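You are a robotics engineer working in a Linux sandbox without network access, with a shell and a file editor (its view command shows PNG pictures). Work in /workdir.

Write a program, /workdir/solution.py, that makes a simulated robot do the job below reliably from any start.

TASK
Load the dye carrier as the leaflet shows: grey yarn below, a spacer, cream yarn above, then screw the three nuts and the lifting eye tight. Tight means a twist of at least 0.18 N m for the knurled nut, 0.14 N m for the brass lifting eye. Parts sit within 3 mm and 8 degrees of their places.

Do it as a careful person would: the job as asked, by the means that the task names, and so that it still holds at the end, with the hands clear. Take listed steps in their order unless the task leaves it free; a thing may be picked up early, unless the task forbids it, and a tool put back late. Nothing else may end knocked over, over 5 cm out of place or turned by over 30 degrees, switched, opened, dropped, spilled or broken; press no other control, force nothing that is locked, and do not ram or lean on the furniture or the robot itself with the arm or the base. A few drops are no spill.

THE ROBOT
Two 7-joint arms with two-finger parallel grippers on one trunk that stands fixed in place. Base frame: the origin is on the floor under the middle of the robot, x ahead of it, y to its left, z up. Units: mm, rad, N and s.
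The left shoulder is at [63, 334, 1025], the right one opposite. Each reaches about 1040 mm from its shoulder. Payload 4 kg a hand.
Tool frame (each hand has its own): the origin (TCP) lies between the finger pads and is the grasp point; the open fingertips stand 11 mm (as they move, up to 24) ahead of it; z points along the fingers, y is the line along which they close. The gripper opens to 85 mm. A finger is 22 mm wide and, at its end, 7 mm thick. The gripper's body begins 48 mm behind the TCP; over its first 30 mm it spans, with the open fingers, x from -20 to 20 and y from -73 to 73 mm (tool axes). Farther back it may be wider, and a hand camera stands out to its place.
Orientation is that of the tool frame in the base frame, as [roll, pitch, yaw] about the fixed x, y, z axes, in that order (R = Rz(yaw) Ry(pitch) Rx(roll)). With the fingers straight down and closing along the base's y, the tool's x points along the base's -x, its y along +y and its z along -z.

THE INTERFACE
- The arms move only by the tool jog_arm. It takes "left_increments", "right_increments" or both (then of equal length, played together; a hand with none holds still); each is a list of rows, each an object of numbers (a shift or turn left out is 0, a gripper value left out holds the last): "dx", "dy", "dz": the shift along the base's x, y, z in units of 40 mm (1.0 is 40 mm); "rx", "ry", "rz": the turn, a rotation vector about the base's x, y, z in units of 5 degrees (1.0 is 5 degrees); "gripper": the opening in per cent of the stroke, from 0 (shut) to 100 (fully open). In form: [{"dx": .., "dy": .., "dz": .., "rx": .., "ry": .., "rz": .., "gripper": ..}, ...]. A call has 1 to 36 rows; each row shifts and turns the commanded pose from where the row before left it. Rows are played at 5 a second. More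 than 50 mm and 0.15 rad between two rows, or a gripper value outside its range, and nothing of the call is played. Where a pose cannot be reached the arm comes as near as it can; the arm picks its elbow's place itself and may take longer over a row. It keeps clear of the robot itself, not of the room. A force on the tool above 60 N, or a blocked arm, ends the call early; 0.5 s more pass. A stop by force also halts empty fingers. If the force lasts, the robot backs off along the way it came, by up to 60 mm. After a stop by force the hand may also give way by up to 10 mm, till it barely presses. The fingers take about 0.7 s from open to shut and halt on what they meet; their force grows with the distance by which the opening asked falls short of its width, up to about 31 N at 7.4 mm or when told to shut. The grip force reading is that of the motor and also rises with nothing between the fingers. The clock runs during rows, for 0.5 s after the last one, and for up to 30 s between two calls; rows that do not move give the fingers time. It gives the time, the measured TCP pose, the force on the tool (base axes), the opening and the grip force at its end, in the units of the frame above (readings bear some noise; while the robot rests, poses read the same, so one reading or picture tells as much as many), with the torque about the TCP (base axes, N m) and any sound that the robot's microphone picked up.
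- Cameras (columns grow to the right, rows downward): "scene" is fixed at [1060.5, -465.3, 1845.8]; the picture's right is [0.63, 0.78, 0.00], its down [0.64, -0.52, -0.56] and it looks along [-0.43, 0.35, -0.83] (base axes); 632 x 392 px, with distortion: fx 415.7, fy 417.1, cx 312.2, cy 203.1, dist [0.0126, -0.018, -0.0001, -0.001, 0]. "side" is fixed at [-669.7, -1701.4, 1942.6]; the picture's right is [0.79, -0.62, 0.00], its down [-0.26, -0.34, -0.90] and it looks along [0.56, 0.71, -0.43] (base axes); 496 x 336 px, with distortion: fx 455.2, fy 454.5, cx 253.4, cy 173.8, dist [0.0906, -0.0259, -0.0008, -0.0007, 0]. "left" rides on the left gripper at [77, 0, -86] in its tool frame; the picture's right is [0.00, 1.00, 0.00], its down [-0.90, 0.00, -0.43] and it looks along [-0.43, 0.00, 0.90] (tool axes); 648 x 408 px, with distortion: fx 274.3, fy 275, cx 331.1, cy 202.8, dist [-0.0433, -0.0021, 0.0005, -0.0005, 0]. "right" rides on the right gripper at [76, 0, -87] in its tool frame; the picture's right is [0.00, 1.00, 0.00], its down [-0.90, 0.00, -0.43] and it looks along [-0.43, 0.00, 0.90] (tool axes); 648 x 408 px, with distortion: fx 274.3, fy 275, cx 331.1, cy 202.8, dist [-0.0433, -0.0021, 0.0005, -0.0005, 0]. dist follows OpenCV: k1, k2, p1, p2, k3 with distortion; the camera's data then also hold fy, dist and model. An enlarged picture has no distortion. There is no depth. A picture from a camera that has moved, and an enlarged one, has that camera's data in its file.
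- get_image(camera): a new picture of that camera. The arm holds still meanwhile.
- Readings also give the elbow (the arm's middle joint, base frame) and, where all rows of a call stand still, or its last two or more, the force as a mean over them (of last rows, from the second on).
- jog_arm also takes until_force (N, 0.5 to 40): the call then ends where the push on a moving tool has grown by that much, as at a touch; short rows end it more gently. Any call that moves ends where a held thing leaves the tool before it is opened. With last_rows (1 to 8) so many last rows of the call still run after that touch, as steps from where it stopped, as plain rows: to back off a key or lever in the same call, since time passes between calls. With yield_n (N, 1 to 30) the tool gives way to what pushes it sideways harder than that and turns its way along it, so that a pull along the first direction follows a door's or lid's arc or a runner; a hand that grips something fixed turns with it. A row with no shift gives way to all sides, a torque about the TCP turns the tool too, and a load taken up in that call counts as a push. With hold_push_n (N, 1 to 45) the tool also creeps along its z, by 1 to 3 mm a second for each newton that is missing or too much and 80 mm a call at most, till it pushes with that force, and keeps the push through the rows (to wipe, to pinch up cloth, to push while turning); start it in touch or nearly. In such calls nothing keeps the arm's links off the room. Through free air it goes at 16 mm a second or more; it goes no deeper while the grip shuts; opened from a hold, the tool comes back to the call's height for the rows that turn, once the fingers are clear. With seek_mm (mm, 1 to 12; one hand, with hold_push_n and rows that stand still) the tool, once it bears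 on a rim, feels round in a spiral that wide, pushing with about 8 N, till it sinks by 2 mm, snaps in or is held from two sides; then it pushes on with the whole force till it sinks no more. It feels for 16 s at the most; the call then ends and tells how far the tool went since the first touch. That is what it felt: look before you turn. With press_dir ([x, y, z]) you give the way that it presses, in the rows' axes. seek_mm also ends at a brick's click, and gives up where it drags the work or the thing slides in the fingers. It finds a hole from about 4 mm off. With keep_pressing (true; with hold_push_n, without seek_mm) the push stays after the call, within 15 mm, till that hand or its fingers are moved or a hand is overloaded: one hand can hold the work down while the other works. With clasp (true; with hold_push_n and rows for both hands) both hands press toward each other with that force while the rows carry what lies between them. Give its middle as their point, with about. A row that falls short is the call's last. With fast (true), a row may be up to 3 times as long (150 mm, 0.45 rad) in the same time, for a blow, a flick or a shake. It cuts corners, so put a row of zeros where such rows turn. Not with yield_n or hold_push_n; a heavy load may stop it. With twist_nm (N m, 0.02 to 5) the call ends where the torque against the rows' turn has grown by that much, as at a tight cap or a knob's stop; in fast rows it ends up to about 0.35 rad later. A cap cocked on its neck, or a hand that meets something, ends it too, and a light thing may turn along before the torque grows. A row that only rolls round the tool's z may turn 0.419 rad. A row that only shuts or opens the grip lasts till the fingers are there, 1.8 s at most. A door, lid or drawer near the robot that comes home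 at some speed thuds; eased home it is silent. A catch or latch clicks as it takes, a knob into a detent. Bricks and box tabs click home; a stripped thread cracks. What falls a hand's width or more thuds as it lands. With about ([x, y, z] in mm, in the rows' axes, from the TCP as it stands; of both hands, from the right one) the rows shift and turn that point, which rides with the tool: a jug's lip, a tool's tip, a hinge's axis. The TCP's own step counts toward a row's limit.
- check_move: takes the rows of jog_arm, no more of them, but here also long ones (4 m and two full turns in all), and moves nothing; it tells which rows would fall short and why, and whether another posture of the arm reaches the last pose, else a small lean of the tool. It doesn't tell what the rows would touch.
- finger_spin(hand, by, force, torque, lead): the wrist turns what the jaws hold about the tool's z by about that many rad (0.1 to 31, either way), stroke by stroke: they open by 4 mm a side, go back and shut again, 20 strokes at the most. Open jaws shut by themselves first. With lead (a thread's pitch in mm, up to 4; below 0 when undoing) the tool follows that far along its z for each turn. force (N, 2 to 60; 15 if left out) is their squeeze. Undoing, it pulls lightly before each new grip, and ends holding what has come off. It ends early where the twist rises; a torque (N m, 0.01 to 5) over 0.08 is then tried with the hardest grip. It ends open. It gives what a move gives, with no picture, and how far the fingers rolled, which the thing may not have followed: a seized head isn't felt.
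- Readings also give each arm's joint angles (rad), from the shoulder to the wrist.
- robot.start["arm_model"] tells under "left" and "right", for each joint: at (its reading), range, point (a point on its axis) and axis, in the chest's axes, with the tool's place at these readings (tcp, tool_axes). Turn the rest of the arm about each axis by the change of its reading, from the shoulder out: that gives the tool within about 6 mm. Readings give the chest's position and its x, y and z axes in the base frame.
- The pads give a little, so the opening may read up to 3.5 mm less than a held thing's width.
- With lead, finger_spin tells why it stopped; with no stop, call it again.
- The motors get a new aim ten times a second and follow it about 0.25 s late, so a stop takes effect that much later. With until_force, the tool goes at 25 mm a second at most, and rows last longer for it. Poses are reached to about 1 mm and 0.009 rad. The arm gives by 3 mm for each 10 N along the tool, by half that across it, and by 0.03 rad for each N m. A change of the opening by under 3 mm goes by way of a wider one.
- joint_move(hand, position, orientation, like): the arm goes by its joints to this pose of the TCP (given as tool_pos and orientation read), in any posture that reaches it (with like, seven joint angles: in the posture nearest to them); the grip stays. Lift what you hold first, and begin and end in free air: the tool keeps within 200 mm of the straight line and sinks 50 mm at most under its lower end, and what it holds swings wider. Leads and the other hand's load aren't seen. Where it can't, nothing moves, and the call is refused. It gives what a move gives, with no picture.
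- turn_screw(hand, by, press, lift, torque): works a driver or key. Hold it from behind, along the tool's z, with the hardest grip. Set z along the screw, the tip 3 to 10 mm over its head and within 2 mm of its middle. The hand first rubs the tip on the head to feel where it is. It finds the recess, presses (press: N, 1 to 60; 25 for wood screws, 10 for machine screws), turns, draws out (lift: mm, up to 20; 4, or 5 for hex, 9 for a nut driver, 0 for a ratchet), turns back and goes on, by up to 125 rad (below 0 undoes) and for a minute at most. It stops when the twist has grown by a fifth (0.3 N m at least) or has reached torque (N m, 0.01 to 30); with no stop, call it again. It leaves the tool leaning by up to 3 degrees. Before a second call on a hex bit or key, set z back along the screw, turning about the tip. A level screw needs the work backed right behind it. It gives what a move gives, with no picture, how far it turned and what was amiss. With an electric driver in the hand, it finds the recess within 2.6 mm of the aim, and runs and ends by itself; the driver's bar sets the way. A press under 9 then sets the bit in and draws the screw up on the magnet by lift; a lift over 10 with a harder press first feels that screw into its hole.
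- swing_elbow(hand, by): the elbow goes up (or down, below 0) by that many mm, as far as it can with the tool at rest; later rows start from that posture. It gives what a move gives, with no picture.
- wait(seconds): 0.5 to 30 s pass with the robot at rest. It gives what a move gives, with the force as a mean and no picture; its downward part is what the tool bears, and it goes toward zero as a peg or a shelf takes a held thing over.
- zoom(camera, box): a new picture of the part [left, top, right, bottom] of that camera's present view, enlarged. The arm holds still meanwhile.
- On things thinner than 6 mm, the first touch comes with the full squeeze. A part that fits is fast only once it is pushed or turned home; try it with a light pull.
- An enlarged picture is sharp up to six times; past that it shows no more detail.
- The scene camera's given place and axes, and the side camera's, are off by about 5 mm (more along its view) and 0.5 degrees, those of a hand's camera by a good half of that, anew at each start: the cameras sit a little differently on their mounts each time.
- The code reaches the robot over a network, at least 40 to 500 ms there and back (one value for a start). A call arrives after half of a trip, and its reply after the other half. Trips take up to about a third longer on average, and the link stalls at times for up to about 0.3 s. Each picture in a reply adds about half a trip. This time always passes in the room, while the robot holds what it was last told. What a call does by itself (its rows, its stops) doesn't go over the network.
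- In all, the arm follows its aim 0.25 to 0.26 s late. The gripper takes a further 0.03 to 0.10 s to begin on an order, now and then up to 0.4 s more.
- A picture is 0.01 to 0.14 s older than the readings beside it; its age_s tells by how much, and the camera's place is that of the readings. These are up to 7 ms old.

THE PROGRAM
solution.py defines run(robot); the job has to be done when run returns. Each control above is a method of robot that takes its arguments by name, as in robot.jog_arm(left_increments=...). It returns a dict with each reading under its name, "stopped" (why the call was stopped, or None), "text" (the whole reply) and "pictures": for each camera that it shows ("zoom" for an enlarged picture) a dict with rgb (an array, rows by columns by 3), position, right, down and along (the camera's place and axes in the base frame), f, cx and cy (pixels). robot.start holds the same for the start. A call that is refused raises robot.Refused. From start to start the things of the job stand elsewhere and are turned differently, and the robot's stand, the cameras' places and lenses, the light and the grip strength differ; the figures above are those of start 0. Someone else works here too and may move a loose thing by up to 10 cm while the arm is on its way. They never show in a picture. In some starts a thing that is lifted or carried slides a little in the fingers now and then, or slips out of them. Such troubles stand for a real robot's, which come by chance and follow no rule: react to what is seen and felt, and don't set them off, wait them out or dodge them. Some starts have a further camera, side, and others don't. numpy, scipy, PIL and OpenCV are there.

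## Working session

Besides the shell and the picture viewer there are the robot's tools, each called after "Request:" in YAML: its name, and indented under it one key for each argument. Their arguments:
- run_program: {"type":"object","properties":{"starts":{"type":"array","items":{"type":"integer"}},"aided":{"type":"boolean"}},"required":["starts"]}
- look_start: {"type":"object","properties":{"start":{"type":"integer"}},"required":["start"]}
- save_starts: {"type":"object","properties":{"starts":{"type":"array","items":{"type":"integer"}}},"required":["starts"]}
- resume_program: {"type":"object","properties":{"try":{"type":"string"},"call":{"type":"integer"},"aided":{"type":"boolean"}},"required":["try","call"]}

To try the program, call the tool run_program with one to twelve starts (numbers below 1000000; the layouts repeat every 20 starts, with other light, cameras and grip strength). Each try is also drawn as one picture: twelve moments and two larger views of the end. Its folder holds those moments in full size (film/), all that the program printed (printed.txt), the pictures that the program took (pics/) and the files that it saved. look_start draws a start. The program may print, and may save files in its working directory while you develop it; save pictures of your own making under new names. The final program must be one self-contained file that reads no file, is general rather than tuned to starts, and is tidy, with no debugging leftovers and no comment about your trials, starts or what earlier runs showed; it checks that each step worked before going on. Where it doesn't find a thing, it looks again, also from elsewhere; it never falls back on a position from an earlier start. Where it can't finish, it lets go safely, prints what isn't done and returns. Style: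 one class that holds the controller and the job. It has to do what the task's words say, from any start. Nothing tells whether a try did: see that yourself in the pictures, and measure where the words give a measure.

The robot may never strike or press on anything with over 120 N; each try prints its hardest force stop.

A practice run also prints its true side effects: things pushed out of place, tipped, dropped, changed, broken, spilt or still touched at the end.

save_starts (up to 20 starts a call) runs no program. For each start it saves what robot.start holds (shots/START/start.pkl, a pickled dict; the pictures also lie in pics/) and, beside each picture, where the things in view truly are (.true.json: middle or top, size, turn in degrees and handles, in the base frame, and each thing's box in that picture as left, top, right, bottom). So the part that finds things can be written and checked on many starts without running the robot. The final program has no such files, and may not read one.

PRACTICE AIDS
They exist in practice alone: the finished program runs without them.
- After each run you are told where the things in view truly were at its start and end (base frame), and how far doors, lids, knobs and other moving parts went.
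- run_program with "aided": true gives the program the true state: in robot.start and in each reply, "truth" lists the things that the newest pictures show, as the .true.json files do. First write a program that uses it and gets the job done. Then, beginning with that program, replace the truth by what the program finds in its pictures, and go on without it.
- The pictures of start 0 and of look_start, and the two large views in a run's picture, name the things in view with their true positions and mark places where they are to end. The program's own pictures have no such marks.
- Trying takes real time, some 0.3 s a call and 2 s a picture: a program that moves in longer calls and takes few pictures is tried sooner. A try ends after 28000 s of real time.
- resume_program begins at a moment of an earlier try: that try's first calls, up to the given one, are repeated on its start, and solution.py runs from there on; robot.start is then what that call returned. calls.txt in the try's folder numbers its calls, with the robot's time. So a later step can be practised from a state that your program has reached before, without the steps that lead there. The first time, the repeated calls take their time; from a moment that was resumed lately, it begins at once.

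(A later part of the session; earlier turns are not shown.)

Request:
run_program:
  starts: [56,57,58,59,62,68,70,74]
  aided: true

```text
start 56: the program ran to its end; ended at 626 s after 357 calls; force stops 0; side effects: none; picture: runs/021_start56/film.png
truly, at the start (base frame, mm): grey yarn package middle [400.0, 283.0, 874.0], turned 55.0 degrees; cream yarn package middle [528.0, -132.0, 874.0], turned -101.0 degrees; orange spacer middle [497.0, 184.0, 856.0], turned 13.0 degrees; grey yarn package middle [655.0, 359.0, 874.0], turned 137.0 degrees; cream yarn package middle [468.0, -238.0, 874.0], turned -13.0 degrees; orange spacer middle [536.0, 381.0, 856.0], turned 3.0 degrees; grey yarn package middle [580.0, 266.0, 874.0], turned 175.0 degrees; cream yarn package middle [604.0, -318.0, 874.0], turned 167.0 degrees; orange spacer middle [671.0, 198.0, 856.0], turned -126.0 degrees; knurled nut middle [506.0, -332.0, 859.0], turned 84.0 degrees; knurled nut middle [411.0, -30.0, 859.0], turned -117.0 degrees; knurled nut middle [615.0, -239.0, 859.0], turned -19.0 degrees; brass lifting eye middle [414.0, -105.0, 875.0], turned 135.0 degrees; dye carrier middle [560.0, 30.0, 939.0], turned -90.0 degrees; yarn scale tare button middle [708.0, -311.0, 869.0], slid to -0.0 (shut 0.0, open 2.0)
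truly, at the end (base frame, mm): grey yarn package middle [610.0, 30.0, 898.0], turned 33.0 degrees; cream yarn package middle [609.0, 30.0, 958.0], turned -91.0 degrees; orange spacer middle [610.0, 30.0, 928.0], turned 5.0 degrees; grey yarn package middle [534.0, 74.0, 898.0], turned 76.0 degrees; cream yarn package middle [534.0, -13.0, 958.0], turned 15.0 degrees; orange spacer middle [535.0, -13.0, 928.0], turned -71.0 degrees; grey yarn package middle [536.0, -13.0, 898.0], turned -154.0 degrees; cream yarn package middle [535.0, 74.0, 958.0], turned -122.0 degrees; orange spacer middle [535.0, 73.0, 928.0], turned -147.0 degrees; knurled nut middle [535.0, -13.0, 998.0], turned 118.0 degrees; knurled nut middle [610.0, 30.0, 998.0], turned -95.0 degrees; knurled nut middle [535.0, 73.0, 998.0], turned 9.0 degrees; brass lifting eye middle [560.0, 30.0, 1049.0], turned 156.0 degrees; leaflet middle [505.0, 638.0, 983.0], turned -89.0 degrees; wad of wool waste middle [445.0, -555.0, 857.0], turned 10.0 degrees; wad of wool waste middle [500.0, -585.0, 857.0], turned -40.0 degrees
truly, parts that move: yarn scale tare button slides from 0 (shut) to 2 (open) mm: -0 at the start, -0 to -0 on the way, -0 at the end
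INJECT 289 cream [481. 113. 855.] 12
Setback: the cream yarn slipped out of the fingers.
INJECT 424 cream [564. 146. 855.] 12
Setback: the cream yarn slipped out of the fingers.
The carrier is loaded and screwed tight.
time 626.4 cpu 68

start 57: the program ran to its end; ended at 553 s after 354 calls; force stops 0; side effects: none; picture: runs/021_start57/film.png
truly, at the start (base frame, mm): grey yarn package middle [636.0, 30.0, 874.0], turned 179.0 degrees; cream yarn package middle [646.0, -397.0, 874.0], turned -97.0 degrees; orange spacer middle [556.0, 18.0, 856.0], turned 155.0 degrees; grey yarn package middle [717.0, 81.0, 874.0], turned 24.0 degrees; cream yarn package middle [562.0, -399.0, 874.0], turned 163.0 degrees; orange spacer middle [464.0, 2.0, 856.0], turned -112.0 degrees; grey yarn package middle [613.0, 106.0, 874.0], turned -151.0 degrees; cream yarn package middle [648.0, -279.0, 874.0], turned 41.0 degrees; orange spacer middle [480.0, 102.0, 856.0], turned 135.0 degrees; knurled nut middle [485.0, -352.0, 859.0], turned -178.0 degrees; knurled nut middle [471.0, -457.0, 859.0], turned -40.0 degrees; knurled nut middle [647.0, -503.0, 859.0], turned -158.0 degrees; brass lifting eye middle [546.0, -319.0, 875.0], turned -77.0 degrees; wad of wool waste middle [495.0, -705.0, 857.0], turned 10.0 degrees; wad of wool waste middle [550.0, -735.0, 857.0], turned -40.0 degrees; dye carrier middle [610.0, -120.0, 939.0], turned -90.0 degrees
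truly, at the end (base frame, mm): grey yarn package middle [660.0, -120.0, 898.0], turned 168.0 degrees; cream yarn package middle [585.0, -163.0, 958.0], turned -73.0 degrees; orange spacer middle [585.0, -77.0, 928.0], turned 163.0 degrees; grey yarn package middle [585.0, -163.0, 898.0], turned 0.0 degrees; cream yarn package middle [660.0, -121.0, 958.0], turned -171.0 degrees; orange spacer middle [660.0, -120.0, 928.0], turned -132.0 degrees; grey yarn package middle [585.0, -76.0, 898.0], turned -156.0 degrees; cream yarn package middle [585.0, -76.0, 958.0], turned 23.0 degrees; orange spacer middle [585.0, -163.0, 928.0], turned 31.0 degrees; knurled nut middle [660.0, -120.0, 998.0], turned 152.0 degrees; knurled nut middle [585.0, -163.0, 998.0], turned -5.0 degrees; knurled nut middle [585.0, -77.0, 998.0], turned -117.0 degrees; brass lifting eye middle [610.0, -120.0, 1049.0], turned 12.0 degrees; leaflet middle [566.0, 452.0, 983.0], turned -96.0 degrees
truly, parts that move: yarn scale tare button slides from 0 (shut) to 2 (open) mm: -0 at the start, -0 to -0 on the way, -0 at the end; lint roller drum turns from 0 (shut) to 360 (open) degrees: -0 at the start, -0 to -0 on the way, -0 at the end
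INJECT 197 spacer [625. -10. 854.] 14
Setback: the spacer slipped out of the fingers.
INJECT 430 nut [559. -25. 899.] 13
Setback: the nut slipped out of the fingers.
The carrier is loaded and screwed tight.
time 552.5 cpu 47

start 58: the program ran to its end; ended at 844 s after 436 calls; force stops 0; side effects: none; picture: runs/021_start58/film.png
truly, at the start (base frame, mm): grey yarn package middle [770.0, -64.0, 874.0], turned -35.0 degrees; cream yarn package middle [562.0, -405.0, 874.0], turned -74.0 degrees; orange spacer middle [648.0, -152.0, 856.0], turned 130.0 degrees; grey yarn package middle [587.0, 286.0, 874.0], turned 86.0 degrees; cream yarn package middle [475.0, -178.0, 874.0], turned -74.0 degrees; orange spacer middle [466.0, 222.0, 856.0], turned -88.0 degrees; grey yarn package middle [716.0, 147.0, 874.0], turned 49.0 degrees; cream yarn package middle [679.0, -246.0, 874.0], turned -73.0 degrees; orange spacer middle [740.0, 339.0, 856.0], turned 169.0 degrees; knurled nut middle [547.0, 146.0, 859.0], turned 123.0 degrees; knurled nut middle [476.0, 97.0, 859.0], turned -162.0 degrees; knurled nut middle [485.0, -407.0, 859.0], turned -70.0 degrees; brass lifting eye middle [573.0, -295.0, 875.0], turned 36.0 degrees; dye carrier middle [610.0, -20.0, 939.0], turned -90.0 degrees; leaflet middle [561.0, 563.0, 983.0], turned -89.0 degrees
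truly, at the end (base frame, mm): grey yarn package middle [585.0, -64.0, 898.0], turned -19.0 degrees; cream yarn package middle [586.0, 23.0, 958.0], turned -72.0 degrees; orange spacer middle [585.0, -63.0, 928.0], turned 179.0 degrees; grey yarn package middle [586.0, 24.0, 898.0], turned 40.0 degrees; cream yarn package middle [660.0, -21.0, 958.0], turned 27.0 degrees; orange spacer middle [585.0, 23.0, 928.0], turned -108.0 degrees; grey yarn package middle [660.0, -21.0, 898.0], turned 54.0 degrees; cream yarn package middle [584.0, -64.0, 958.0], turned -52.0 degrees; orange spacer middle [660.0, -21.0, 928.0], turned 130.0 degrees; knurled nut middle [660.0, -20.0, 998.0], turned 128.0 degrees; knurled nut middle [585.0, 23.0, 998.0], turned 172.0 degrees; knurled nut middle [585.0, -63.0, 998.0], turned -34.0 degrees; brass lifting eye middle [610.0, -20.0, 1049.0], turned 31.0 degrees; leaflet middle [561.0, 563.0, 983.0], turned -89.0 degrees
truly, parts that move: yarn scale tare button slides from 0 (shut) to 2 (open) mm: -0 at the start, -0 to -0 on the way, -0 at the end
INJECT 380 cream [723. -18. 883.] 5
Setback: the cream yarn slipped out of the fingers.
Setback: the cream yarn has to be stood up or moved first.
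INJECT 555 cream [594.  89. 900.] 12
Setback: the cream yarn slipped out of the fingers.
Setback: the nut did not come up with the hand.
The carrier is loaded and screwed tight.
time 843.5 cpu 57

start 59: the program ran to its end; ended at 773 s after 394 calls; force stops 0; side effects: none; picture: runs/021_start59/film.png
truly, at the start (base frame, mm): grey yarn package middle [785.0, 233.0, 874.0], turned -105.0 degrees; cream yarn package middle [722.0, -157.0, 874.0], turned 80.0 degrees; orange spacer middle [516.0, -108.0, 856.0], turned 39.0 degrees; grey yarn package middle [647.0, 145.0, 874.0], turned -49.0 degrees; cream yarn package middle [693.0, -342.0, 874.0], turned 176.0 degrees; orange spacer middle [737.0, 120.0, 856.0], turned 153.0 degrees; grey yarn package middle [522.0, 216.0, 874.0], turned 157.0 degrees; cream yarn package middle [528.0, -238.0, 874.0], turned 118.0 degrees; orange spacer middle [676.0, 263.0, 856.0], turned -177.0 degrees; knurled nut middle [523.0, 66.0, 859.0], turned 156.0 degrees; knurled nut middle [606.0, -436.0, 859.0], turned -1.0 degrees; knurled nut middle [516.0, -354.0, 859.0], turned 28.0 degrees; brass lifting eye middle [544.0, 138.0, 875.0], turned 51.0 degrees; dye carrier middle [660.0, -20.0, 939.0], turned -90.0 degrees; leaflet middle [615.0, 555.0, 983.0], turned -88.0 degrees
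truly, at the end (base frame, mm): grey yarn package middle [635.0, -63.0, 898.0], turned -82.0 degrees; cream yarn package middle [634.0, 23.0, 958.0], turned -14.0 degrees; orange spacer middle [710.0, -21.0, 928.0], turned 22.0 degrees; grey yarn package middle [634.0, 23.0, 898.0], turned -59.0 degrees; cream yarn package middle [710.0, -20.0, 958.0], turned -171.0 degrees; orange spacer middle [635.0, -63.0, 928.0], turned -178.0 degrees; grey yarn package middle [711.0, -20.0, 898.0], turned 121.0 degrees; cream yarn package middle [634.0, -63.0, 958.0], turned 130.0 degrees; orange spacer middle [635.0, 23.0, 928.0], turned 160.0 degrees; knurled nut middle [710.0, -20.0, 998.0], turned 175.0 degrees; knurled nut middle [635.0, 23.0, 998.0], turned 43.0 degrees; knurled nut middle [635.0, -63.0, 998.0], turned 49.0 degrees; brass lifting eye middle [660.0, -20.0, 1049.0], turned -46.0 degrees; leaflet middle [615.0, 555.0, 983.0], turned -88.0 degrees
truly, parts that move: yarn scale tare button slides from 0 (shut) to 2 (open) mm: -0 at the start, -0 to -0 on the way, -0 at the end
Setback: the spacer did not come up with the hand.
INJECT 444 cream [546.  -2. 854.] 13
Setback: the cream yarn slipped out of the fingers.
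INJECT 628 nut [693.  85. 871.] 12
Setback: the nut slipped out of the fingers.
The carrier is loaded and screwed tight.
time 773.3 cpu 59

start 62: the program ran to its end; ended at 753 s after 461 calls; force stops 0; side effects: none; picture: runs/021_start62/film.png
truly, at the start (base frame, mm): grey yarn package middle [562.0, 163.0, 874.0], turned -136.0 degrees; cream yarn package middle [474.0, -198.0, 874.0], turned 91.0 degrees; orange spacer middle [475.0, -36.0, 856.0], turned -148.0 degrees; grey yarn package middle [697.0, 49.0, 874.0], turned -11.0 degrees; cream yarn package middle [621.0, -543.0, 874.0], turned -67.0 degrees; orange spacer middle [608.0, 67.0, 856.0], turned -122.0 degrees; grey yarn package middle [728.0, 231.0, 874.0], turned 57.0 degrees; cream yarn package middle [669.0, -333.0, 874.0], turned -4.0 degrees; orange spacer middle [684.0, 136.0, 856.0], turned 68.0 degrees; knurled nut middle [756.0, -127.0, 859.0], turned -37.0 degrees; knurled nut middle [736.0, -231.0, 859.0], turned -61.0 degrees; knurled nut middle [560.0, -343.0, 859.0], turned 121.0 degrees; brass lifting eye middle [479.0, 165.0, 875.0], turned -165.0 degrees; leaflet middle [551.0, 436.0, 983.0], turned -88.0 degrees; dye carrier middle [610.0, -120.0, 939.0], turned -90.0 degrees
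truly, at the end (base frame, mm): grey yarn package middle [661.0, -120.0, 898.0], turned 117.0 degrees; cream yarn package middle [660.0, -121.0, 958.0], turned 94.0 degrees; orange spacer middle [585.0, -164.0, 928.0], turned -169.0 degrees; grey yarn package middle [585.0, -76.0, 898.0], turned -21.0 degrees; cream yarn package middle [585.0, -164.0, 958.0], turned 173.0 degrees; orange spacer middle [660.0, -120.0, 928.0], turned -49.0 degrees; grey yarn package middle [586.0, -164.0, 898.0], turned 22.0 degrees; cream yarn package middle [585.0, -78.0, 958.0], turned -18.0 degrees; orange spacer middle [585.0, -77.0, 928.0], turned 45.0 degrees; knurled nut middle [660.0, -120.0, 998.0], turned -48.0 degrees; knurled nut middle [585.0, -77.0, 998.0], turned -43.0 degrees; knurled nut middle [585.0, -163.0, 998.0], turned 130.0 degrees; brass lifting eye middle [610.0, -120.0, 1049.0], turned 127.0 degrees; leaflet middle [551.0, 436.0, 983.0], turned -88.0 degrees
truly, parts that move: yarn scale tare button slides from 0 (shut) to 2 (open) mm: -0 at the start, -0 to -0 on the way, -0 at the end
INJECT 275 spacer [ 560. -218.  870.] 12
Setback: the spacer slipped out of the fingers.
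Setback: the spacer has to be stood up or moved first.
Setback: the spacer has to be stood up or moved first.
INJECT 506 cream [ 495. -107.  855.] 12
Setback: the cream yarn slipped out of the fingers.
Setback: the nut did not come up with the hand.
The carrier is loaded and screwed tight.
time 753.3 cpu 79

start 68: the program ran to its end; ended at 643 s after 361 calls; force stops 0; side effects: none; picture: runs/021_start68/film.png
truly, at the start (base frame, mm): grey yarn package middle [549.0, 111.0, 874.0], turned 124.0 degrees; cream yarn package middle [585.0, -361.0, 874.0], turned -121.0 degrees; orange spacer middle [442.0, 17.0, 856.0], turned -14.0 degrees; grey yarn package middle [463.0, 150.0, 874.0], turned 35.0 degrees; cream yarn package middle [595.0, -487.0, 874.0], turned 89.0 degrees; orange spacer middle [661.0, 81.0, 856.0], turned -118.0 degrees; grey yarn package middle [723.0, 261.0, 874.0], turned -174.0 degrees; cream yarn package middle [449.0, -376.0, 874.0], turned 171.0 degrees; orange spacer middle [678.0, 7.0, 856.0], turned -76.0 degrees; knurled nut middle [498.0, -264.0, 859.0], turned 116.0 degrees; knurled nut middle [412.0, -215.0, 859.0], turned 87.0 degrees; knurled nut middle [434.0, -48.0, 859.0], turned -10.0 degrees; brass lifting eye middle [779.0, -198.0, 875.0], turned 98.0 degrees; dye carrier middle [560.0, -120.0, 939.0], turned -90.0 degrees; leaflet middle [506.0, 481.0, 983.0], turned -87.0 degrees; navy yarn ball middle [756.0, 26.0, 873.0], turned -173.0 degrees
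truly, at the end (base frame, mm): grey yarn package middle [611.0, -120.0, 898.0], turned -158.0 degrees; cream yarn package middle [609.0, -120.0, 958.0], turned -97.0 degrees; orange spacer middle [611.0, -120.0, 928.0], turned 27.0 degrees; grey yarn package middle [536.0, -77.0, 898.0], turned -12.0 degrees; cream yarn package middle [535.0, -163.0, 958.0], turned 125.0 degrees; orange spacer middle [535.0, -77.0, 928.0], turned -138.0 degrees; grey yarn package middle [534.0, -163.0, 898.0], turned 173.0 degrees; cream yarn package middle [536.0, -77.0, 958.0], turned 70.0 degrees; orange spacer middle [535.0, -163.0, 928.0], turned -86.0 degrees; knurled nut middle [535.0, -163.0, 998.0], turned 116.0 degrees; knurled nut middle [535.0, -77.0, 998.0], turned 128.0 degrees; knurled nut middle [610.0, -120.0, 998.0], turned -26.0 degrees; brass lifting eye middle [560.0, -120.0, 1049.0], turned -180.0 degrees; leaflet middle [506.0, 481.0, 983.0], turned -87.0 degrees
truly, parts that move: yarn scale tare button slides from 0 (shut) to 2 (open) mm: -0 at the start, -0 to -0 on the way, -0 at the end
INJECT 226 spacer [ 669. -111.  885.] 13
Setback: the spacer slipped out of the fingers.
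INJECT 395 cream [496. -25. 858.] 12
Setback: the cream yarn slipped out of the fingers.
The carrier is loaded and screwed tight.
time 643.1 cpu 50

start 70: the program ran to its end; ended at 545 s after 355 calls; force stops 0; side effects: none; picture: runs/021_start70/film.png
truly, at the start (base frame, mm): grey yarn package middle [622.0, 206.0, 874.0], turned 41.0 degrees; cream yarn package middle [610.0, -273.0, 874.0], turned 1.0 degrees; orange spacer middle [481.0, 49.0, 856.0], turned -80.0 degrees; grey yarn package middle [477.0, -27.0, 874.0], turned -75.0 degrees; cream yarn package middle [745.0, -164.0, 874.0], turned 94.0 degrees; orange spacer middle [555.0, 64.0, 856.0], turned -16.0 degrees; grey yarn package middle [642.0, 106.0, 874.0], turned 100.0 degrees; cream yarn package middle [531.0, -207.0, 874.0], turned -116.0 degrees; orange spacer middle [465.0, 205.0, 856.0], turned -103.0 degrees; knurled nut middle [712.0, 70.0, 859.0], turned -68.0 degrees; knurled nut middle [573.0, -385.0, 859.0], turned -28.0 degrees; knurled nut middle [484.0, -335.0, 859.0], turned 149.0 degrees; brass lifting eye middle [668.0, -435.0, 875.0], turned 89.0 degrees; dye carrier middle [610.0, -70.0, 939.0], turned -90.0 degrees; leaflet middle [580.0, 506.0, 983.0], turned -94.0 degrees
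truly, at the end (base frame, mm): grey yarn package middle [585.0, -114.0, 898.0], turned 25.0 degrees; cream yarn package middle [586.0, -113.0, 958.0], turned 16.0 degrees; orange spacer middle [660.0, -70.0, 928.0], turned -97.0 degrees; grey yarn package middle [660.0, -70.0, 898.0], turned -81.0 degrees; cream yarn package middle [661.0, -70.0, 958.0], turned 69.0 degrees; orange spacer middle [585.0, -27.0, 928.0], turned -25.0 degrees; grey yarn package middle [585.0, -27.0, 898.0], turned 87.0 degrees; cream yarn package middle [585.0, -27.0, 958.0], turned -51.0 degrees; orange spacer middle [585.0, -113.0, 928.0], turned 146.0 degrees; knurled nut middle [585.0, -27.0, 998.0], turned -81.0 degrees; knurled nut middle [585.0, -113.0, 998.0], turned 1.0 degrees; knurled nut middle [660.0, -70.0, 998.0], turned -178.0 degrees; brass lifting eye middle [610.0, -70.0, 1049.0], turned -166.0 degrees; leaflet middle [580.0, 506.0, 983.0], turned -94.0 degrees
truly, parts that move: yarn scale tare button slides from 0 (shut) to 2 (open) mm: -0 at the start, -0 to -0 on the way, -0 at the end
INJECT 200 spacer [620.  35. 854.] 14
Setback: the spacer slipped out of the fingers.
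INJECT 388 cream [496. -68. 855.] 14
Setback: the cream yarn slipped out of the fingers.
The carrier is loaded and screwed tight.
time 544.7 cpu 45

start 74: the program ran to its end; ended at 736 s after 385 calls; force stops 0; side effects: dye spacer0 on the floor; picture: runs/021_start74/film.png
truly, at the start (base frame, mm): grey yarn package middle [552.0, -208.0, 874.0], turned 39.0 degrees; cream yarn package middle [650.0, -217.0, 874.0], turned 93.0 degrees; orange spacer middle [590.0, 91.0, 856.0], turned 2.0 degrees; grey yarn package middle [677.0, 196.0, 874.0], turned -97.0 degrees; cream yarn package middle [551.0, -512.0, 874.0], turned 51.0 degrees; orange spacer middle [543.0, 214.0, 856.0], turned -83.0 degrees; grey yarn package middle [658.0, 102.0, 874.0], turned -165.0 degrees; cream yarn package middle [493.0, -319.0, 874.0], turned -89.0 degrees; orange spacer middle [731.0, 106.0, 856.0], turned -97.0 degrees; knurled nut middle [490.0, 101.0, 859.0], turned -165.0 degrees; knurled nut middle [572.0, -298.0, 859.0], turned -162.0 degrees; knurled nut middle [755.0, -163.0, 859.0], turned -176.0 degrees; brass lifting eye middle [472.0, -8.0, 875.0], turned -124.0 degrees; dye carrier middle [610.0, -70.0, 939.0], turned -90.0 degrees
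truly, at the end (base frame, mm): grey yarn package middle [660.0, -70.0, 898.0], turned 44.0 degrees; cream yarn package middle [650.0, -217.0, 874.0], turned 93.0 degrees; orange spacer middle [322.0, -362.0, 6.0], turned -103.0 degrees; grey yarn package middle [585.0, -27.0, 898.0], turned -118.0 degrees; cream yarn package middle [551.0, -512.0, 874.0], turned 51.0 degrees; orange spacer middle [585.0, -27.0, 928.0], turned -103.0 degrees; grey yarn package middle [585.0, -113.0, 898.0], turned -125.0 degrees; cream yarn package middle [493.0, -319.0, 874.0], turned -89.0 degrees; orange spacer middle [585.0, -114.0, 928.0], turned -64.0 degrees; knurled nut middle [490.0, 101.0, 859.0], turned -165.0 degrees; knurled nut middle [572.0, -298.0, 859.0], turned -162.0 degrees; knurled nut middle [755.0, -163.0, 859.0], turned -176.0 degrees; brass lifting eye middle [472.0, -8.0, 875.0], turned -124.0 degrees; leaflet middle [561.0, 531.0, 983.0], turned -90.0 degrees
truly, parts that move: yarn scale tare button slides from 0 (shut) to 2 (open) mm: -0 at the start, -0 to -0 on the way, -0 at the end
Setback: the spacer did not come up with the hand.
Setback: the spacer did not come up with the hand.
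Setback: no spacer was found within reach.
Setback: no spacer was found within reach.
Setback: no spacer was found within reach.
Setback: no spacer was found within reach.
Setback: no spacer was found within reach.
Setback: no spacer was found within reach.
Setback: no spacer was found within reach.
Setback: no spacer was found within reach.
Setback: no spacer was found within reach.
Not done: put the spacer on spindle 1; put the cream yarn on spindle 1; put the nut on spindle 1; screw the nut on spindle 1 tight; put the cream yarn on spindle 2; put the nut on spindle 2; screw the nut on spindle 2 tight; put the cream yarn on spindle 3; put the nut on spindle 3; screw the nut on spindle 3 tight; put the lifting eye on the post; screw the lifting eye on the post tight.
time 735.6 cpu 85
```

```bash
cd /workdir; awk "/move \('spacer'/{f=1} f" runs/021_start74/log.txt | grep -v "found [cne]" | head -50 | cut -c1-240; python3 - <<'PY'
import json
last=None
for l in open('runs/021_start74/pics.jsonl'):
    l=json.loads(l); s=[(t['centre'],t.get('yaw')) for t in l['truth'] if 'spacer' in t['name']]
    if 150<l['t']<400 and l['tag'] in('sight','survey'): print(l['t'],l['tag'],s)
PY
grep -h "shove" runs/021_*/log.txt | cut -c1-400
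```

```text
196.5 move ('spacer', 'left', 1, array([542., 214., 877., -14.,   8.,   0.]))
210.0 sight spacer 0.61 [543.68 212.75 856.23] [-0.27 -0.43  0.  ] 1.0 0.0
217.3 picked 37.1 0.0
222.2 hold 0.6 1.12 0.15 -0.03
222.2 carrier 0.42 [610.15 -71.2 ] -0.14
226.1 lower spacer 132.0 133.0 [0. 0. 0.] [-0.43  0.93] [ 0.  -0.2  0.7] 37.1
229.2 lower spacer 74.9 76.0 [0. 0. 0.] [-0.58  0.86] [ 3.2 -0.8  1.3] 37.1
232.0 carrier 0.42 [610.36 -71.4 ] -0.1
232.0 seen_on spacer 1 0.58 [-0.06 -0.19  0.15] 0.0
232.0 move ('spacer', 'right', 0, array([589.,  90., 877.,  38.,   8.,   0.]))
246.4 sight spacer 0.67 [590.42  90.66 856.23] [-0.   -0.19  0.  ] 1.0 0.0
255.9 picked 54.4 0.0
257.9 SETBACK the spacer did not come up with the hand
293.6 find_carrier 0.47 [610.58 -70.84 850.23] -0.1
293.6 found spacer [(732.0, 105.0, 1.0, 0.62), (662.0, 72.0, 1.0, 0.57)]
293.6 move ('spacer', 'left', 2, array([728., 107., 878., -18.,  22.,   0.]))
310.3 sight spacer 0.72 [731.23 104.94 856.23] [-0.84 -0.5   0.  ] 1.0 0.0
318.4 picked 36.9 0.0
323.4 hold 0.57 -0.21 0.24 -0.09
323.4 carrier 0.41 [610.06 -71.38] -0.07
327.4 lower spacer 134.9 133.0 [0. 0. 0.] [-0.88  0.04] [ 0.  -0.2  0.4] 36.9
330.6 lower spacer 75.8 76.0 [0. 0. 0.] [1.32 1.14] [ 0.2 -0.2  0.1] 36.9
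333.2 carrier 0.45 [610.65 -71.75] -0.09
333.2 seen_on spacer 2 0.7 [ 0.05 -0.2   0.5 ] 0.0
333.2 move ('spacer', 'right', 0, array([660.,  71., 878.,  34.,  15.,   0.]))
348.4 sight spacer 0.66 [662.11  72.18 856.23] [-0.16 -0.05  0.  ] 1.0 0.0
355.7 picked 36.4 0.0
356.9 SETBACK the spacer did not come up with the hand
394.0 find_carrier 0.48 [610.45 -70.93 850.23] -0.05
394.0 found spacer [(754.0, 509.0, 0.0, -0.04), (749.0, 552.0, 0.0, 0.04), (740.0, 665.0, 0.0, -0.01)]
394.0 move None
394.0 move None
394.0 SETBACK no spacer was found within reach
438.3 find_carrier 0.47 [610.67 -71.03 850.23] -0.18
438.3 found spacer [(717.0, 635.0, 0.0, 0.04)]
438.3 move None
438.3 move None
438.3 SETBACK no spacer was found within reach
478.1 find_carrier 0.47 [610.55 -70.74 850.23] -0.08
478.1 found spacer [(754.0, 507.0, 0.0, -0.09)]
478.1 move None
478.1 move None
478.1 SETBACK no spacer was found within reach
516.6 find_carrier 0.47 [610.54 -70.75 850.23] -0.05
516.6 found spacer [(754.0, 509.0, 0.0, -0.19)]
516.6 move None
516.6 move None
516.6 SETBACK no spacer was found within reach
556.4 find_carrier 0.45 [610.85 -71.35 850.23] -0.26
556.4 found spacer [(748.0, 513.0, 0.0, -0.29), (743.0, 646.0, 0.0, -0.11)]
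173.5 sight [([590.0, 91.0, 856.0], 2.0), ([543.0, 214.0, 856.0], -83.0), ([731.0, 106.0, 856.0], -97.0)]
210.0 sight [([590.0, 91.0, 856.0], 2.0), ([543.0, 214.0, 856.0], -83.0), ([731.0, 106.0, 856.0], -97.0)]
246.4 sight [([590.0, 91.0, 856.0], 2.0), ([585.0, -27.0, 928.0], -103.0), ([731.0, 106.0, 856.0], -97.0)]
268.3 survey [([662.0, 73.0, 856.0], -9.0), ([585.0, -27.0, 928.0], -103.0), ([731.0, 106.0, 856.0], -97.0)]
270.6 survey [([662.0, 73.0, 856.0], -9.0), ([585.0, -27.0, 928.0], -103.0), ([731.0, 106.0, 856.0], -97.0)]
273.4 survey [([662.0, 73.0, 856.0], -9.0), ([585.0, -27.0, 928.0], -103.0), ([731.0, 106.0, 856.0], -97.0)]
275.7 survey [([662.0, 73.0, 856.0], -9.0), ([585.0, -27.0, 928.0], -103.0), ([731.0, 106.0, 856.0], -97.0)]
284.1 survey [([662.0, 73.0, 856.0], -9.0), ([585.0, -27.0, 928.0], -103.0), ([731.0, 106.0, 856.0], -97.0)]
287.0 survey [([662.0, 73.0, 856.0], -9.0), ([585.0, -27.0, 928.0], -103.0), ([731.0, 106.0, 856.0], -97.0)]
290.7 survey [([662.0, 73.0, 856.0], -9.0), ([585.0, -27.0, 928.0], -103.0), ([731.0, 106.0, 856.0], -97.0)]
293.6 survey [([662.0, 73.0, 856.0], -9.0), ([585.0, -27.0, 928.0], -103.0), ([731.0, 106.0, 856.0], -97.0)]
310.3 sight [([662.0, 73.0, 856.0], -9.0), ([585.0, -27.0, 928.0], -103.0), ([731.0, 106.0, 856.0], -97.0)]
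348.4 sight [([662.0, 73.0, 856.0], -9.0), ([585.0, -27.0, 928.0], -103.0), ([585.0, -114.0, 928.0], -64.0)]
367.7 survey [([342.0, -390.0, 1199.0], -45.0), ([585.0, -27.0, 928.0], -103.0), ([585.0, -114.0, 928.0], -64.0)]
370.6 survey [([342.0, -390.0, 1199.0], -45.0), ([585.0, -27.0, 928.0], -103.0), ([585.0, -114.0, 928.0], -64.0)]
373.6 survey [([342.0, -390.0, 1199.0], -45.0), ([585.0, -27.0, 928.0], -103.0), ([585.0, -114.0, 928.0], -64.0)]
376.4 survey [([342.0, -390.0, 1199.0], -45.0), ([585.0, -27.0, 928.0], -103.0), ([585.0, -114.0, 928.0], -64.0)]
384.5 survey [([322.0, -362.0, 6.0], -103.0), ([585.0, -27.0, 928.0], -103.0), ([585.0, -114.0, 928.0], -64.0)]
387.4 survey [([322.0, -362.0, 6.0], -103.0), ([585.0, -27.0, 928.0], -103.0), ([585.0, -114.0, 928.0], -64.0)]
391.1 survey [([322.0, -362.0, 6.0], -103.0), ([585.0, -27.0, 928.0], -103.0), ([585.0, -114.0, 928.0], -64.0)]
394.0 survey [([322.0, -362.0, 6.0], -103.0), ([585.0, -27.0, 928.0], -103.0), ([585.0, -114.0, 928.0], -64.0)]
454.4 shove cream [721.83 -13.08 874.  ] namespace(cost=np.float64(34.84344390558778), hand='left', shift=array([  6.95, -39.39,   0.  ]), start=array([713.6 ,  41.32, 888.37, -84.92,  40.  ,   0.  ]), end=array([721.58,  -3.98, 888.37, -84.92,  40.  ,   0.  ]))
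308.2 shove spacer [ 557.05 -209.    856.  ] namespace(cost=np.float64(24.2), hand='right', shift=array([-37.59,  13.68,   0.  ]), start=array([ 596.65, -232.22,  882.52, -108.93,  -20.  ,    0.  ]), end=array([ 542.15, -212.39,  882.52, -108.93,  -20.  ,    0.  ]))
```

```bash
cd /workdir; cat build.sh; wc -l src/*.py; cat src/a_head.py src/b_arms.py
```

```text
#!/bin/bash
# build.sh dev [extra.py] | final
cd /workdir
cat src/a_head.py <(echo) src/b_arms.py src/c_plan.py src/d_fit.py src/d_see.py src/e_job.py | cat -s > /dev/null
python3 - "$@" <<'PY'
import sys,re
s='\n\n'.join(open(f'src/{n}.py').read().rstrip('\n') for n in('a_head','b_arms','c_plan','d_fit','d_see','e_job'))+'\n'
if sys.argv[1]=='final': s=re.sub(r'^ *self\.note\(.*\n','',s,flags=re.M)
else: s+=open('src/z_dev.py').read()+''.join(open(f).read() for f in sys.argv[2:])
open('solution.py','w').write(s); compile(s,'solution.py','exec'); print(len(s.splitlines()),'lines')
PY
  276 src/a_head.py
  121 src/b_arms.py
  331 src/c_plan.py
  125 src/d_fit.py
  240 src/d_see.py
   72 src/d_stub.py
  302 src/e_job.py
   35 src/z_dev.py
   26 src/z_drop.py
   46 src/z_exp.py
   35 src/z_place.py
   56 src/z_tip.py
 1665 total
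"""Loads the dye carrier: grey yarn, spacers, cream yarn, three nuts and the lifting eye.

Lengths are in mm and angles in degrees. A pose is (x, y, z, yaw, tilt, roll) of the TCP: at
zero angles the fingers point down and the hand's camera is on the side away from the robot;
tilt leans the fingers toward the camera's side, about the line along which they close.
Things are found by fitting their outlines to the edges in the hand cameras' pictures.
"""
import itertools
from copy import copy
from types import SimpleNamespace as Record

import cv2
import numpy as np
from scipy.spatial.transform import Rotation

HANDS = {'left': 1, 'right': -1}
UP = np.array([0.0, 0.0, 1.0])
UPPER_ARM, FOREARM, WRIST_TO_TCP, REACH = 420.8, 314.4, 309.5, 722.0
POSTURE = [0.0, 0.15, 0.0, 1.3, 0.0, 1.5, 0.0]
GIVE = np.array([0.15, 0.15, 0.3])  # mm per N along the tool's axes

# Heights on the carrier count from the table top.
PLATE_RADIUS, PLATE_TOP = 82.0, 24.0
SPINDLE_CIRCLE, SPINDLE_TIP, POST_TIP = 50.0, 145.0, 178.0
POST = 3  # the spindles are rods 0 to 2
PITCH = 1.25
PATIENCE = 10  # setbacks in a row after which the job is given up
HOVER = 66.0  # how far over its grip the hand waits, and how far it lifts a part straight up

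# width: between the pads; grip: height of the fingertips over a standing part's foot; waist: how
# far from its foot a lying part is gripped; seat: height of the foot when the part is home;
# rest: the same where it only sits on the start of its thread; match: how much of its outline
# a close look has to find.
KINDS = {
    'grey': Record(name='grey yarn', radius=25.5, height=48, width=51, grip=32, waist=24, seat=24, rest=24, match=0.26),
    'spacer': Record(name='spacer', radius=19, height=12, width=38, grip=2.5, waist=6, seat=72, rest=72, match=0.27),
    'cream': Record(name='cream yarn', radius=25.5, height=48, width=51, grip=32, waist=24, seat=84, rest=84, match=0.26),
    'nut': Record(name='nut', radius=19, height=18, width=29, grip=6, waist=3, seat=132, rest=139.4, match=0.32),
    'eye': Record(name='lifting eye', radius=17, height=50, width=26, grip=5, waist=8, seat=166.5, rest=174, match=0.22),
}
STACKS = [['grey', 'spacer', 'cream', 'nut']] * 3 + [['eye']]
# Leans in which a fallen part can come to rest, on the table or against another thing.
FALLEN = {'grey': [90, 29], 'spacer': [90], 'cream': [90, 29], 'nut': [112, 180], 'eye': [105, 83]}
TWIST = {'nut': 0.18, 'eye': 0.14}  # N m that count as tight
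TWIST_MARGIN = 1.4

# Round things as drums (radius, bottom, top) on one axis; a negative radius is a bore.
DRUMS = {
    'grey': [(25.2, 1.8, 46.1), (-6.7, 0.7, 47.3)],
    'cream': [(25.2, 1.8, 46.1), (-10.4, 0.7, 47.5)],
    'spacer': [(19, 0.8, 10.8), (-6.5, 0.8, 11)],
    'nut': [(19, 1.2, 1.6), (13.9, 10, 16.4), (-4.4, 1, 16.8)],
    'eye': [(12.7, 0.5, 17.4)],
    'plate': [(PLATE_RADIUS, 20.6, 21.2)],
    'spindle': [(5.9, PLATE_TOP, 128), (4, 130, 144)],
    'post': [(6, PLATE_TOP, 164), (4.1, 166, 177)],
    'easel': [],
}
RING_HEIGHT, RING_RADIUS, RING_TUBE = 33.0, 13.0, 3.7
EASEL = Record(half_width=210.0, half_depth=96.0, lean=153.0, height=265.0)

# Middle and spread of brightness, warmth and greenness, counted from those of the table's wood.
STEEL = (0.4, -0.37, -0.03), (0.9, 0.17, 0.09)
COLOURS = {
    'grey': ((-0.18, -0.35, -0.03), (0.62, 0.15, 0.09)),
    'cream': ((0.58, -0.21, 0.0), (0.55, 0.14, 0.08)),
    'spacer': ((0.1, 0.8, -0.13), (0.9, 0.4, 0.12)),
    'eye': ((0.15, 0.4, 0.16), (1.1, 0.36, 0.1)),
    'easel': ((0.55, -0.3, -0.02), (0.7, 0.17, 0.08)),
    'nut': STEEL, 'plate': STEEL, 'spindle': STEEL, 'post': STEEL,
}
SHADE = np.array([(-0.35, 0, 0), (0.35, 0.05, 0)])
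CONTRAST = np.float32([1, 3, 4])


def axes(pose):
    """The tool's axes, as columns, for one pose or many."""
    angles = np.asarray(pose, float)[..., 3:] * [1, -1, 1]
    return Rotation.from_euler('ZYZ', angles, degrees=True).as_matrix() * [1, -1, -1]


def rotation(vector):
    return Rotation.from_rotvec(vector, degrees=True).as_matrix()


def heading(angle):
    """Level unit vectors that point in the given directions."""
    angle = np.radians(angle)
    return np.stack([np.cos(angle), np.sin(angle), np.zeros_like(angle)], -1)


def bearing(vector):
    return np.degrees(np.arctan2(vector[..., 1], vector[..., 0]))


def wrap(angle, period=360):
    return (angle + period / 2) % period - period / 2


def unit(vector):
    return vector / np.maximum(np.linalg.norm(vector, axis=-1, keepdims=True), 1e-9)


def apart(first, second):
    """The level distance between two points."""
    return np.hypot(first[0] - second[0], first[1] - second[1])


def grid(xs, ys, zs=(0.0,)):
    return np.stack(np.meshgrid(xs, ys, zs, indexing='ij'), -1).reshape(-1, 3)


def cheapest(plans):
    return min(filter(None, plans), key=lambda plan: plan.cost, default=None)


def fingertip(opening):
    """How far the fingertips stand ahead of the TCP."""
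    return np.sqrt(57.5 ** 2 - (opening / 2 - 5.7) ** 2) - 33


def raised(pose, by):
    return pose + np.array([0, 0, by, 0, 0, 0])


def between(start, end, step=40.0, turn=8.0):
    """Evenly spaced poses after start, up to and including end."""
    change = end - start
    count = max(np.linalg.norm(change[:3]) / step, np.hypot(change[4], abs(change[3]) + abs(change[5])) / turn)
    return np.linspace(start, end, int(np.ceil(count - 1e-6)) + 1 if count > 1 else 2)[1:]


def thing(kind, foot, yaw=0.0, lean=0.0, spin=0.0):
    """A thing at a place; its axis, the frame's z, leans toward the direction yaw."""
    frame = Rotation.from_euler('ZYZ', [yaw, lean, spin], degrees=True).as_matrix()
    return Record(kind=kind, foot=np.array(foot, float), frame=frame)


def resting(kind, middle, yaw, lean):
    """A part that stands or lies on a level surface, with its middle over the given point of it."""
    cosine, sine, _ = heading(float(lean))
    height = max(0, *(radius * abs(sine) - level * cosine for radius, *levels in DRUMS[kind] for level in levels))
    ring_on_edge = kind == 'eye' and 45 < lean < 90
    return thing(kind, middle + UP * height - heading(float(yaw)) * sine * KINDS[kind].height / 2, yaw, lean, 90 * ring_on_edge)


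def middle_of(part):
    return part.foot + part.frame[:, 2] * KINDS[part.kind].height / 2


def yaw_of(item):
    return bearing(item.frame[:, 1]) - 90


def lying(part):
    return part.frame[2, 2] < 0.9


def handicap(part):
    """How much better than a standing part a fallen one has to match the pictures."""
    return lying(part) * (0.06 + 0.1 * max(0, part.frame[2, 2]))


def width_of(part):
    return 2 * KINDS['nut'].radius if part.kind == 'nut' and lying(part) else KINDS[part.kind].width


def askew(part, yaw):
    """How far a hand at this yaw has to turn to be square to the part."""
    if abs(part.frame[2, 2]) < 0.9:
        return wrap(bearing(part.frame[:, 2]) - yaw, 180)
    return wrap(yaw_of(part) + 90 - yaw, 180) if part.kind == 'eye' else 0.0


def upright_at(part, pose):
    """The tilt at which the hand would hold the part upright, having gripped it in this pose."""
    lean = np.degrees(np.arctan2(part.frame[:, 2] @ heading(pose[3]), part.frame[2, 2]))
    return 15 + wrap(pose[4] + lean - 15, 360 if part.kind in TWIST else 180)


def vertical(tilt):
    """The way up, in the axes of a tilted tool."""
    return axes([0, 0, 0, 0, tilt, 0])[2]


def moved(body, shift, turn=(0, 0, 0)):
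    """The things of a body, turned about the foot of the first and shifted."""
    turn, pivot = rotation(turn), body[0].foot
    return [Record(kind=item.kind, foot=pivot + shift + turn @ (item.foot - pivot), frame=turn @ item.frame) for item in body]


def ring_line():
    """Points on the middle line of the eye's ring, whose hole looks along x."""
    return RING_RADIUS * heading(np.arange(0, 360, 10.0))[:, ::-1] + UP * RING_HEIGHT


def outline(item, camera):
    """Points on the lines that a thing shows to a camera, and their outward normals across the view."""
    camera, lines = (camera - item.foot) @ item.frame, []
    for radius, bottom, top in DRUMS[item.kind]:
        radial = heading(np.linspace(0, 360, int(14 + 1.4 * abs(radius)), endpoint=False))
        for level, side in (bottom, -1), (top, 1):
            lines.append((abs(radius) * radial + UP * level, np.cross(UP, radial), radius * radial + max(radius, 0) * side * UP))
        if 0 < radius < np.hypot(*camera[:2]):
            half = np.degrees(np.arccos(radius / np.hypot(*camera[:2])))
            levels = np.arange(bottom + 1.5, top, 2 + (top - bottom) / 20)[:, None]
            lines += [(radius * side + UP * levels, UP, side) for side in heading(bearing(camera) + np.array([half, -half]))]
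    if item.kind == 'eye':
        ray = unit(UP * RING_HEIGHT - camera)
        sides = Rotation.from_rotvec(np.arange(0, 360, 24.0)[:, None] * ray, degrees=True).apply(unit(np.cross(ray, [1, 2, 3])))
        lines += [(ring_line() + RING_TUBE * side, np.cross(ray, side), side) for side in sides]
    if item.kind == 'easel':
        front, width = -EASEL.half_depth, np.array([0, EASEL.half_width, 0])
        foot, top, back = np.array([[front, 0, 0], [front + EASEL.lean, 0, EASEL.height], [-front, 0, 0]])
        lines += [(np.linspace(end - width, end + width, 24), width, out) for end, out in ((foot, foot - top), (top, top - foot))]
        lines += [(np.linspace(foot, end, 16) + side, end - foot, side) for end in (top, back) for side in (width, -width)]
    points, along, outward = (np.vstack([np.broadcast_to(line[k], line[0].shape) for line in lines]) for k in range(3))
    normals = unit(np.cross(points - camera, along))
    normals *= np.sign((normals * outward).sum(1, keepdims=True))
    return points @ item.frame.T + item.foot, normals @ item.frame.T


def hidden(points, camera, item):
    """Which of the points a round thing hides from the camera."""
    points = (points - item.foot) @ item.frame
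    rays = (camera - item.foot) @ item.frame - points + 1e-6
    result = np.zeros(len(points), bool)
    for radius, bottom, top in DRUMS[item.kind]:
        first, last = np.sort(np.clip(([bottom + 0.1, top - 0.1] - points[:, 2:]) / rays[:, 2:], 0, 1)).T
        nearest = np.clip(-(points * rays)[:, :2].sum(1) / (rays[:, :2] ** 2).sum(1), first, last)
        result |= (last > first) & (np.linalg.norm((points + nearest[:, None] * rays)[:, :2], axis=1) < radius - 0.2)
    if item.kind == 'eye':
        offsets, rays = ring_line() - points[:, None], unit(rays)[:, None]
        offsets -= np.maximum((offsets * rays).sum(2, keepdims=True), 0) * rays
        result |= np.linalg.norm(offsets, axis=2).min(1) < RING_TUBE - 0.1
    return result


def colour_of(item):
    """Middle and spread of a thing's colour; the ends of a lying part are in the shade."""
    return np.array(COLOURS[item.kind]) + lying(item) * SHADE


def likeness(colours, middle, spread):
    """From 0 to 1, how well colours match a wanted one."""
    return 1 / (1 + (((colours - middle) / spread) ** 2).sum(-1) ** 3)


def saturated(strength):
    return strength ** 2 / (strength ** 2 + 0.09)


class CarrierLoader:
    """Drives both arms, finds the parts with the hand cameras and loads the carrier."""

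    def __init__(self, robot):
        self.robot = robot
        self.state = robot.start
        self.random = np.random.default_rng(0)
        chest = np.array(robot.start['chest position'])
        self.shoulder = {hand: chest + [*robot.start['arm_model'][hand]['point'][0][:2], 0] for hand in HANDS}
        self.aim = {hand: self.measured(hand) for hand in HANDS}
        self.pose = {}
        self.held = {hand: None for hand in HANDS}
        self.mount = {hand: np.zeros(6) for hand in HANDS}
        self.lens = {hand: self.lens_of(hand) for hand in HANDS}
        self.wood = {}
        self.table = 850.0
        self.carrier = None
        self.easel = np.zeros((0, 4))
        self.spots = []
        self.doubts = []
        self.parts = []
        self.loaded = [[] for _ in STACKS]
        self.tight = set()

    # ---------------------------------------------------------------- arms

    def reading(self, hand, name):
        return np.array(self.state[f'{hand}_{name}'], float)

    def measured(self, hand):
        turn = Rotation.from_euler('xyz', self.reading(hand, 'orientation'))
        return self.reading(hand, 'tool_pos'), turn.as_matrix()

    def opening(self, hand):
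        return float(self.reading(hand, 'gripper_width'))

    def rows(self, hand, steps, limit):
        """Turns poses, openings and pauses (None) into rows; also gives the aim after each."""
        place, frame = self.aim[hand]
        rows, aims = [], []
        for step in steps:
            if step is None or np.ndim(step) == 0:
                rows.append({'dx': 0.0} if step is None else {'gripper': float(np.clip(step / 0.85, 0, 100))})
                aims.append((place, frame))
                continue
            turn = Rotation.from_matrix(axes(step) @ frame.T).as_rotvec()
            count = int(max(np.linalg.norm(step[:3] - place) / 48, np.linalg.norm(turn) / limit)) + 1
            for left in range(count, 0, -1):
                shift = np.round((step[:3] - place) / left, 1)
                place, frame = place + shift, Rotation.from_rotvec(turn / count).as_matrix() @ frame
                values = [*(shift / 40), *(np.degrees(turn) / count / 5)]
                rows.append(dict(zip(('dx', 'dy', 'dz', 'rx', 'ry', 'rz'), map(float, values))))
                aims.append((place, frame))
        return rows, aims

    def play(self, hand, steps, **options):
        """Plays the steps. Returns None, or why they ended early."""
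        rows, aims = self.rows(hand, steps, 0.44 if options.get('fast') else 0.148)
        poses = np.array([self.pose[hand]] + [step for step in steps if np.ndim(step) == 1])
        for first in range(0, len(rows), 36):
            self.state = self.robot.jog_arm(**{f'{hand}_increments': rows[first:first + 36]}, **options)
            place, frame = self.measured(hand)
            why = self.state['stopped'] or ('out of reach' if 'out of reach' in self.state['text'] else None)
            if why:
                off = np.linalg.norm(poses[:, :3] - place, axis=1) + 100 * np.linalg.norm(axes(poses) - frame, axis=(1, 2))
                self.aim[hand] = place, frame
                self.pose[hand] = np.r_[place, poses[off.argmin(), 3:]]
                return why
            self.aim[hand] = aims[first:first + 36][-1]
        self.pose[hand] = poses[-1]
        self.track_aim(hand)
        return None

    def track_aim(self, hand):
        """Draws the remembered aim toward the one that the pose and force readings imply."""
        (place, frame), (aim, aim_frame) = self.measured(hand), self.aim[hand]
        unloaded = place - frame @ (GIVE * (self.reading(hand, 'ft_force') @ frame))
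        turn = Rotation.from_matrix(frame @ aim_frame.T).as_rotvec() - 0.03 * self.reading(hand, 'torque')
        self.aim[hand] = aim + 0.25 * (unloaded - aim), Rotation.from_rotvec(0.25 * turn).as_matrix() @ aim_frame

    def move(self, hand, *poses, **options):
        """Goes in straight lines through the poses."""
        steps, last = [], self.pose[hand]
        for pose in poses:
            steps += [None] * bool(steps) + list(between(last, pose))
            last = pose
        return self.play(hand, steps, **options)

    def grip(self, hand, opening):
        self.play(hand, [opening, None])
        return self.opening(hand)

    def rest_pose(self, hand):
        return np.array([340, HANDS[hand] * 390, self.table + 370, 0, 10, 0], float)

    def reset_posture(self, hand):
        """Lifts the hand and brings it to rest with the elbow up and the wrist in mid-range."""
        rest = self.rest_pose(hand)
        self.pose.pop(hand, None)
        for height, reach in (self.table + 240, np.inf), (rest[2], 420):
            place = self.measured(hand)[0]
            shift = np.r_[min(0, reach - place[0]), 0, max(0, height - place[2])] / 40
            count = int(np.linalg.norm(shift)) + 1
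            if np.linalg.norm(shift) > 0.1:
                self.state = self.robot.jog_arm(**{f'{hand}_increments': [{'dx': shift[0] / count, 'dz': shift[2] / count}] * count})
        for pose in rest, rest + [100, 0, 60, 0, 0, 0], rest + [60, -120 * HANDS[hand], 100, 0, 20, 0]:
            orientation = Rotation.from_matrix(axes(pose)).as_euler('xyz').tolist()
            try:
                self.state = self.robot.joint_move(hand=hand, position=pose[:3].tolist(), orientation=orientation, like=POSTURE)
            except self.robot.Refused:
                self.state = self.robot.swing_elbow(hand=hand, by=150)
                continue
            self.aim[hand], self.pose[hand] = self.measured(hand), pose
            return
        raise RuntimeError(f'the {hand} arm found no way to its rest')

    def at_rest(self, hand):
        return np.abs(self.pose[hand] - self.rest_pose(hand)).max() < 5

    def go_to_rest(self, hand):
        if not self.at_rest(hand):
            self.travel(hand, self.rest_pose(hand))
            self.reset_posture(hand)

    def take_turn(self, hand):
        """Sends the other hand to rest so that this one has the table to itself."""
        for other in HANDS:
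            if other != hand:
                self.go_to_rest(other)

    def travel(self, hand, goal):
        """Goes to the goal by a free route; it stops short where a held part is lost."""
        for _ in range(4):
            why = self.move(hand, *self.route(hand, goal))
            if not why or (self.held[hand] and not self.holds(hand)):
                return
            if 'left the tool' not in why:
                self.reset_posture(hand)
                if 'out of reach' not in why:
                    break
        raise RuntimeError(f'the {hand} arm could not get to where it was needed')

    def holds(self, hand):
        return self.opening(hand) > 6 and self.reading(hand, 'grip_force') > 8
```

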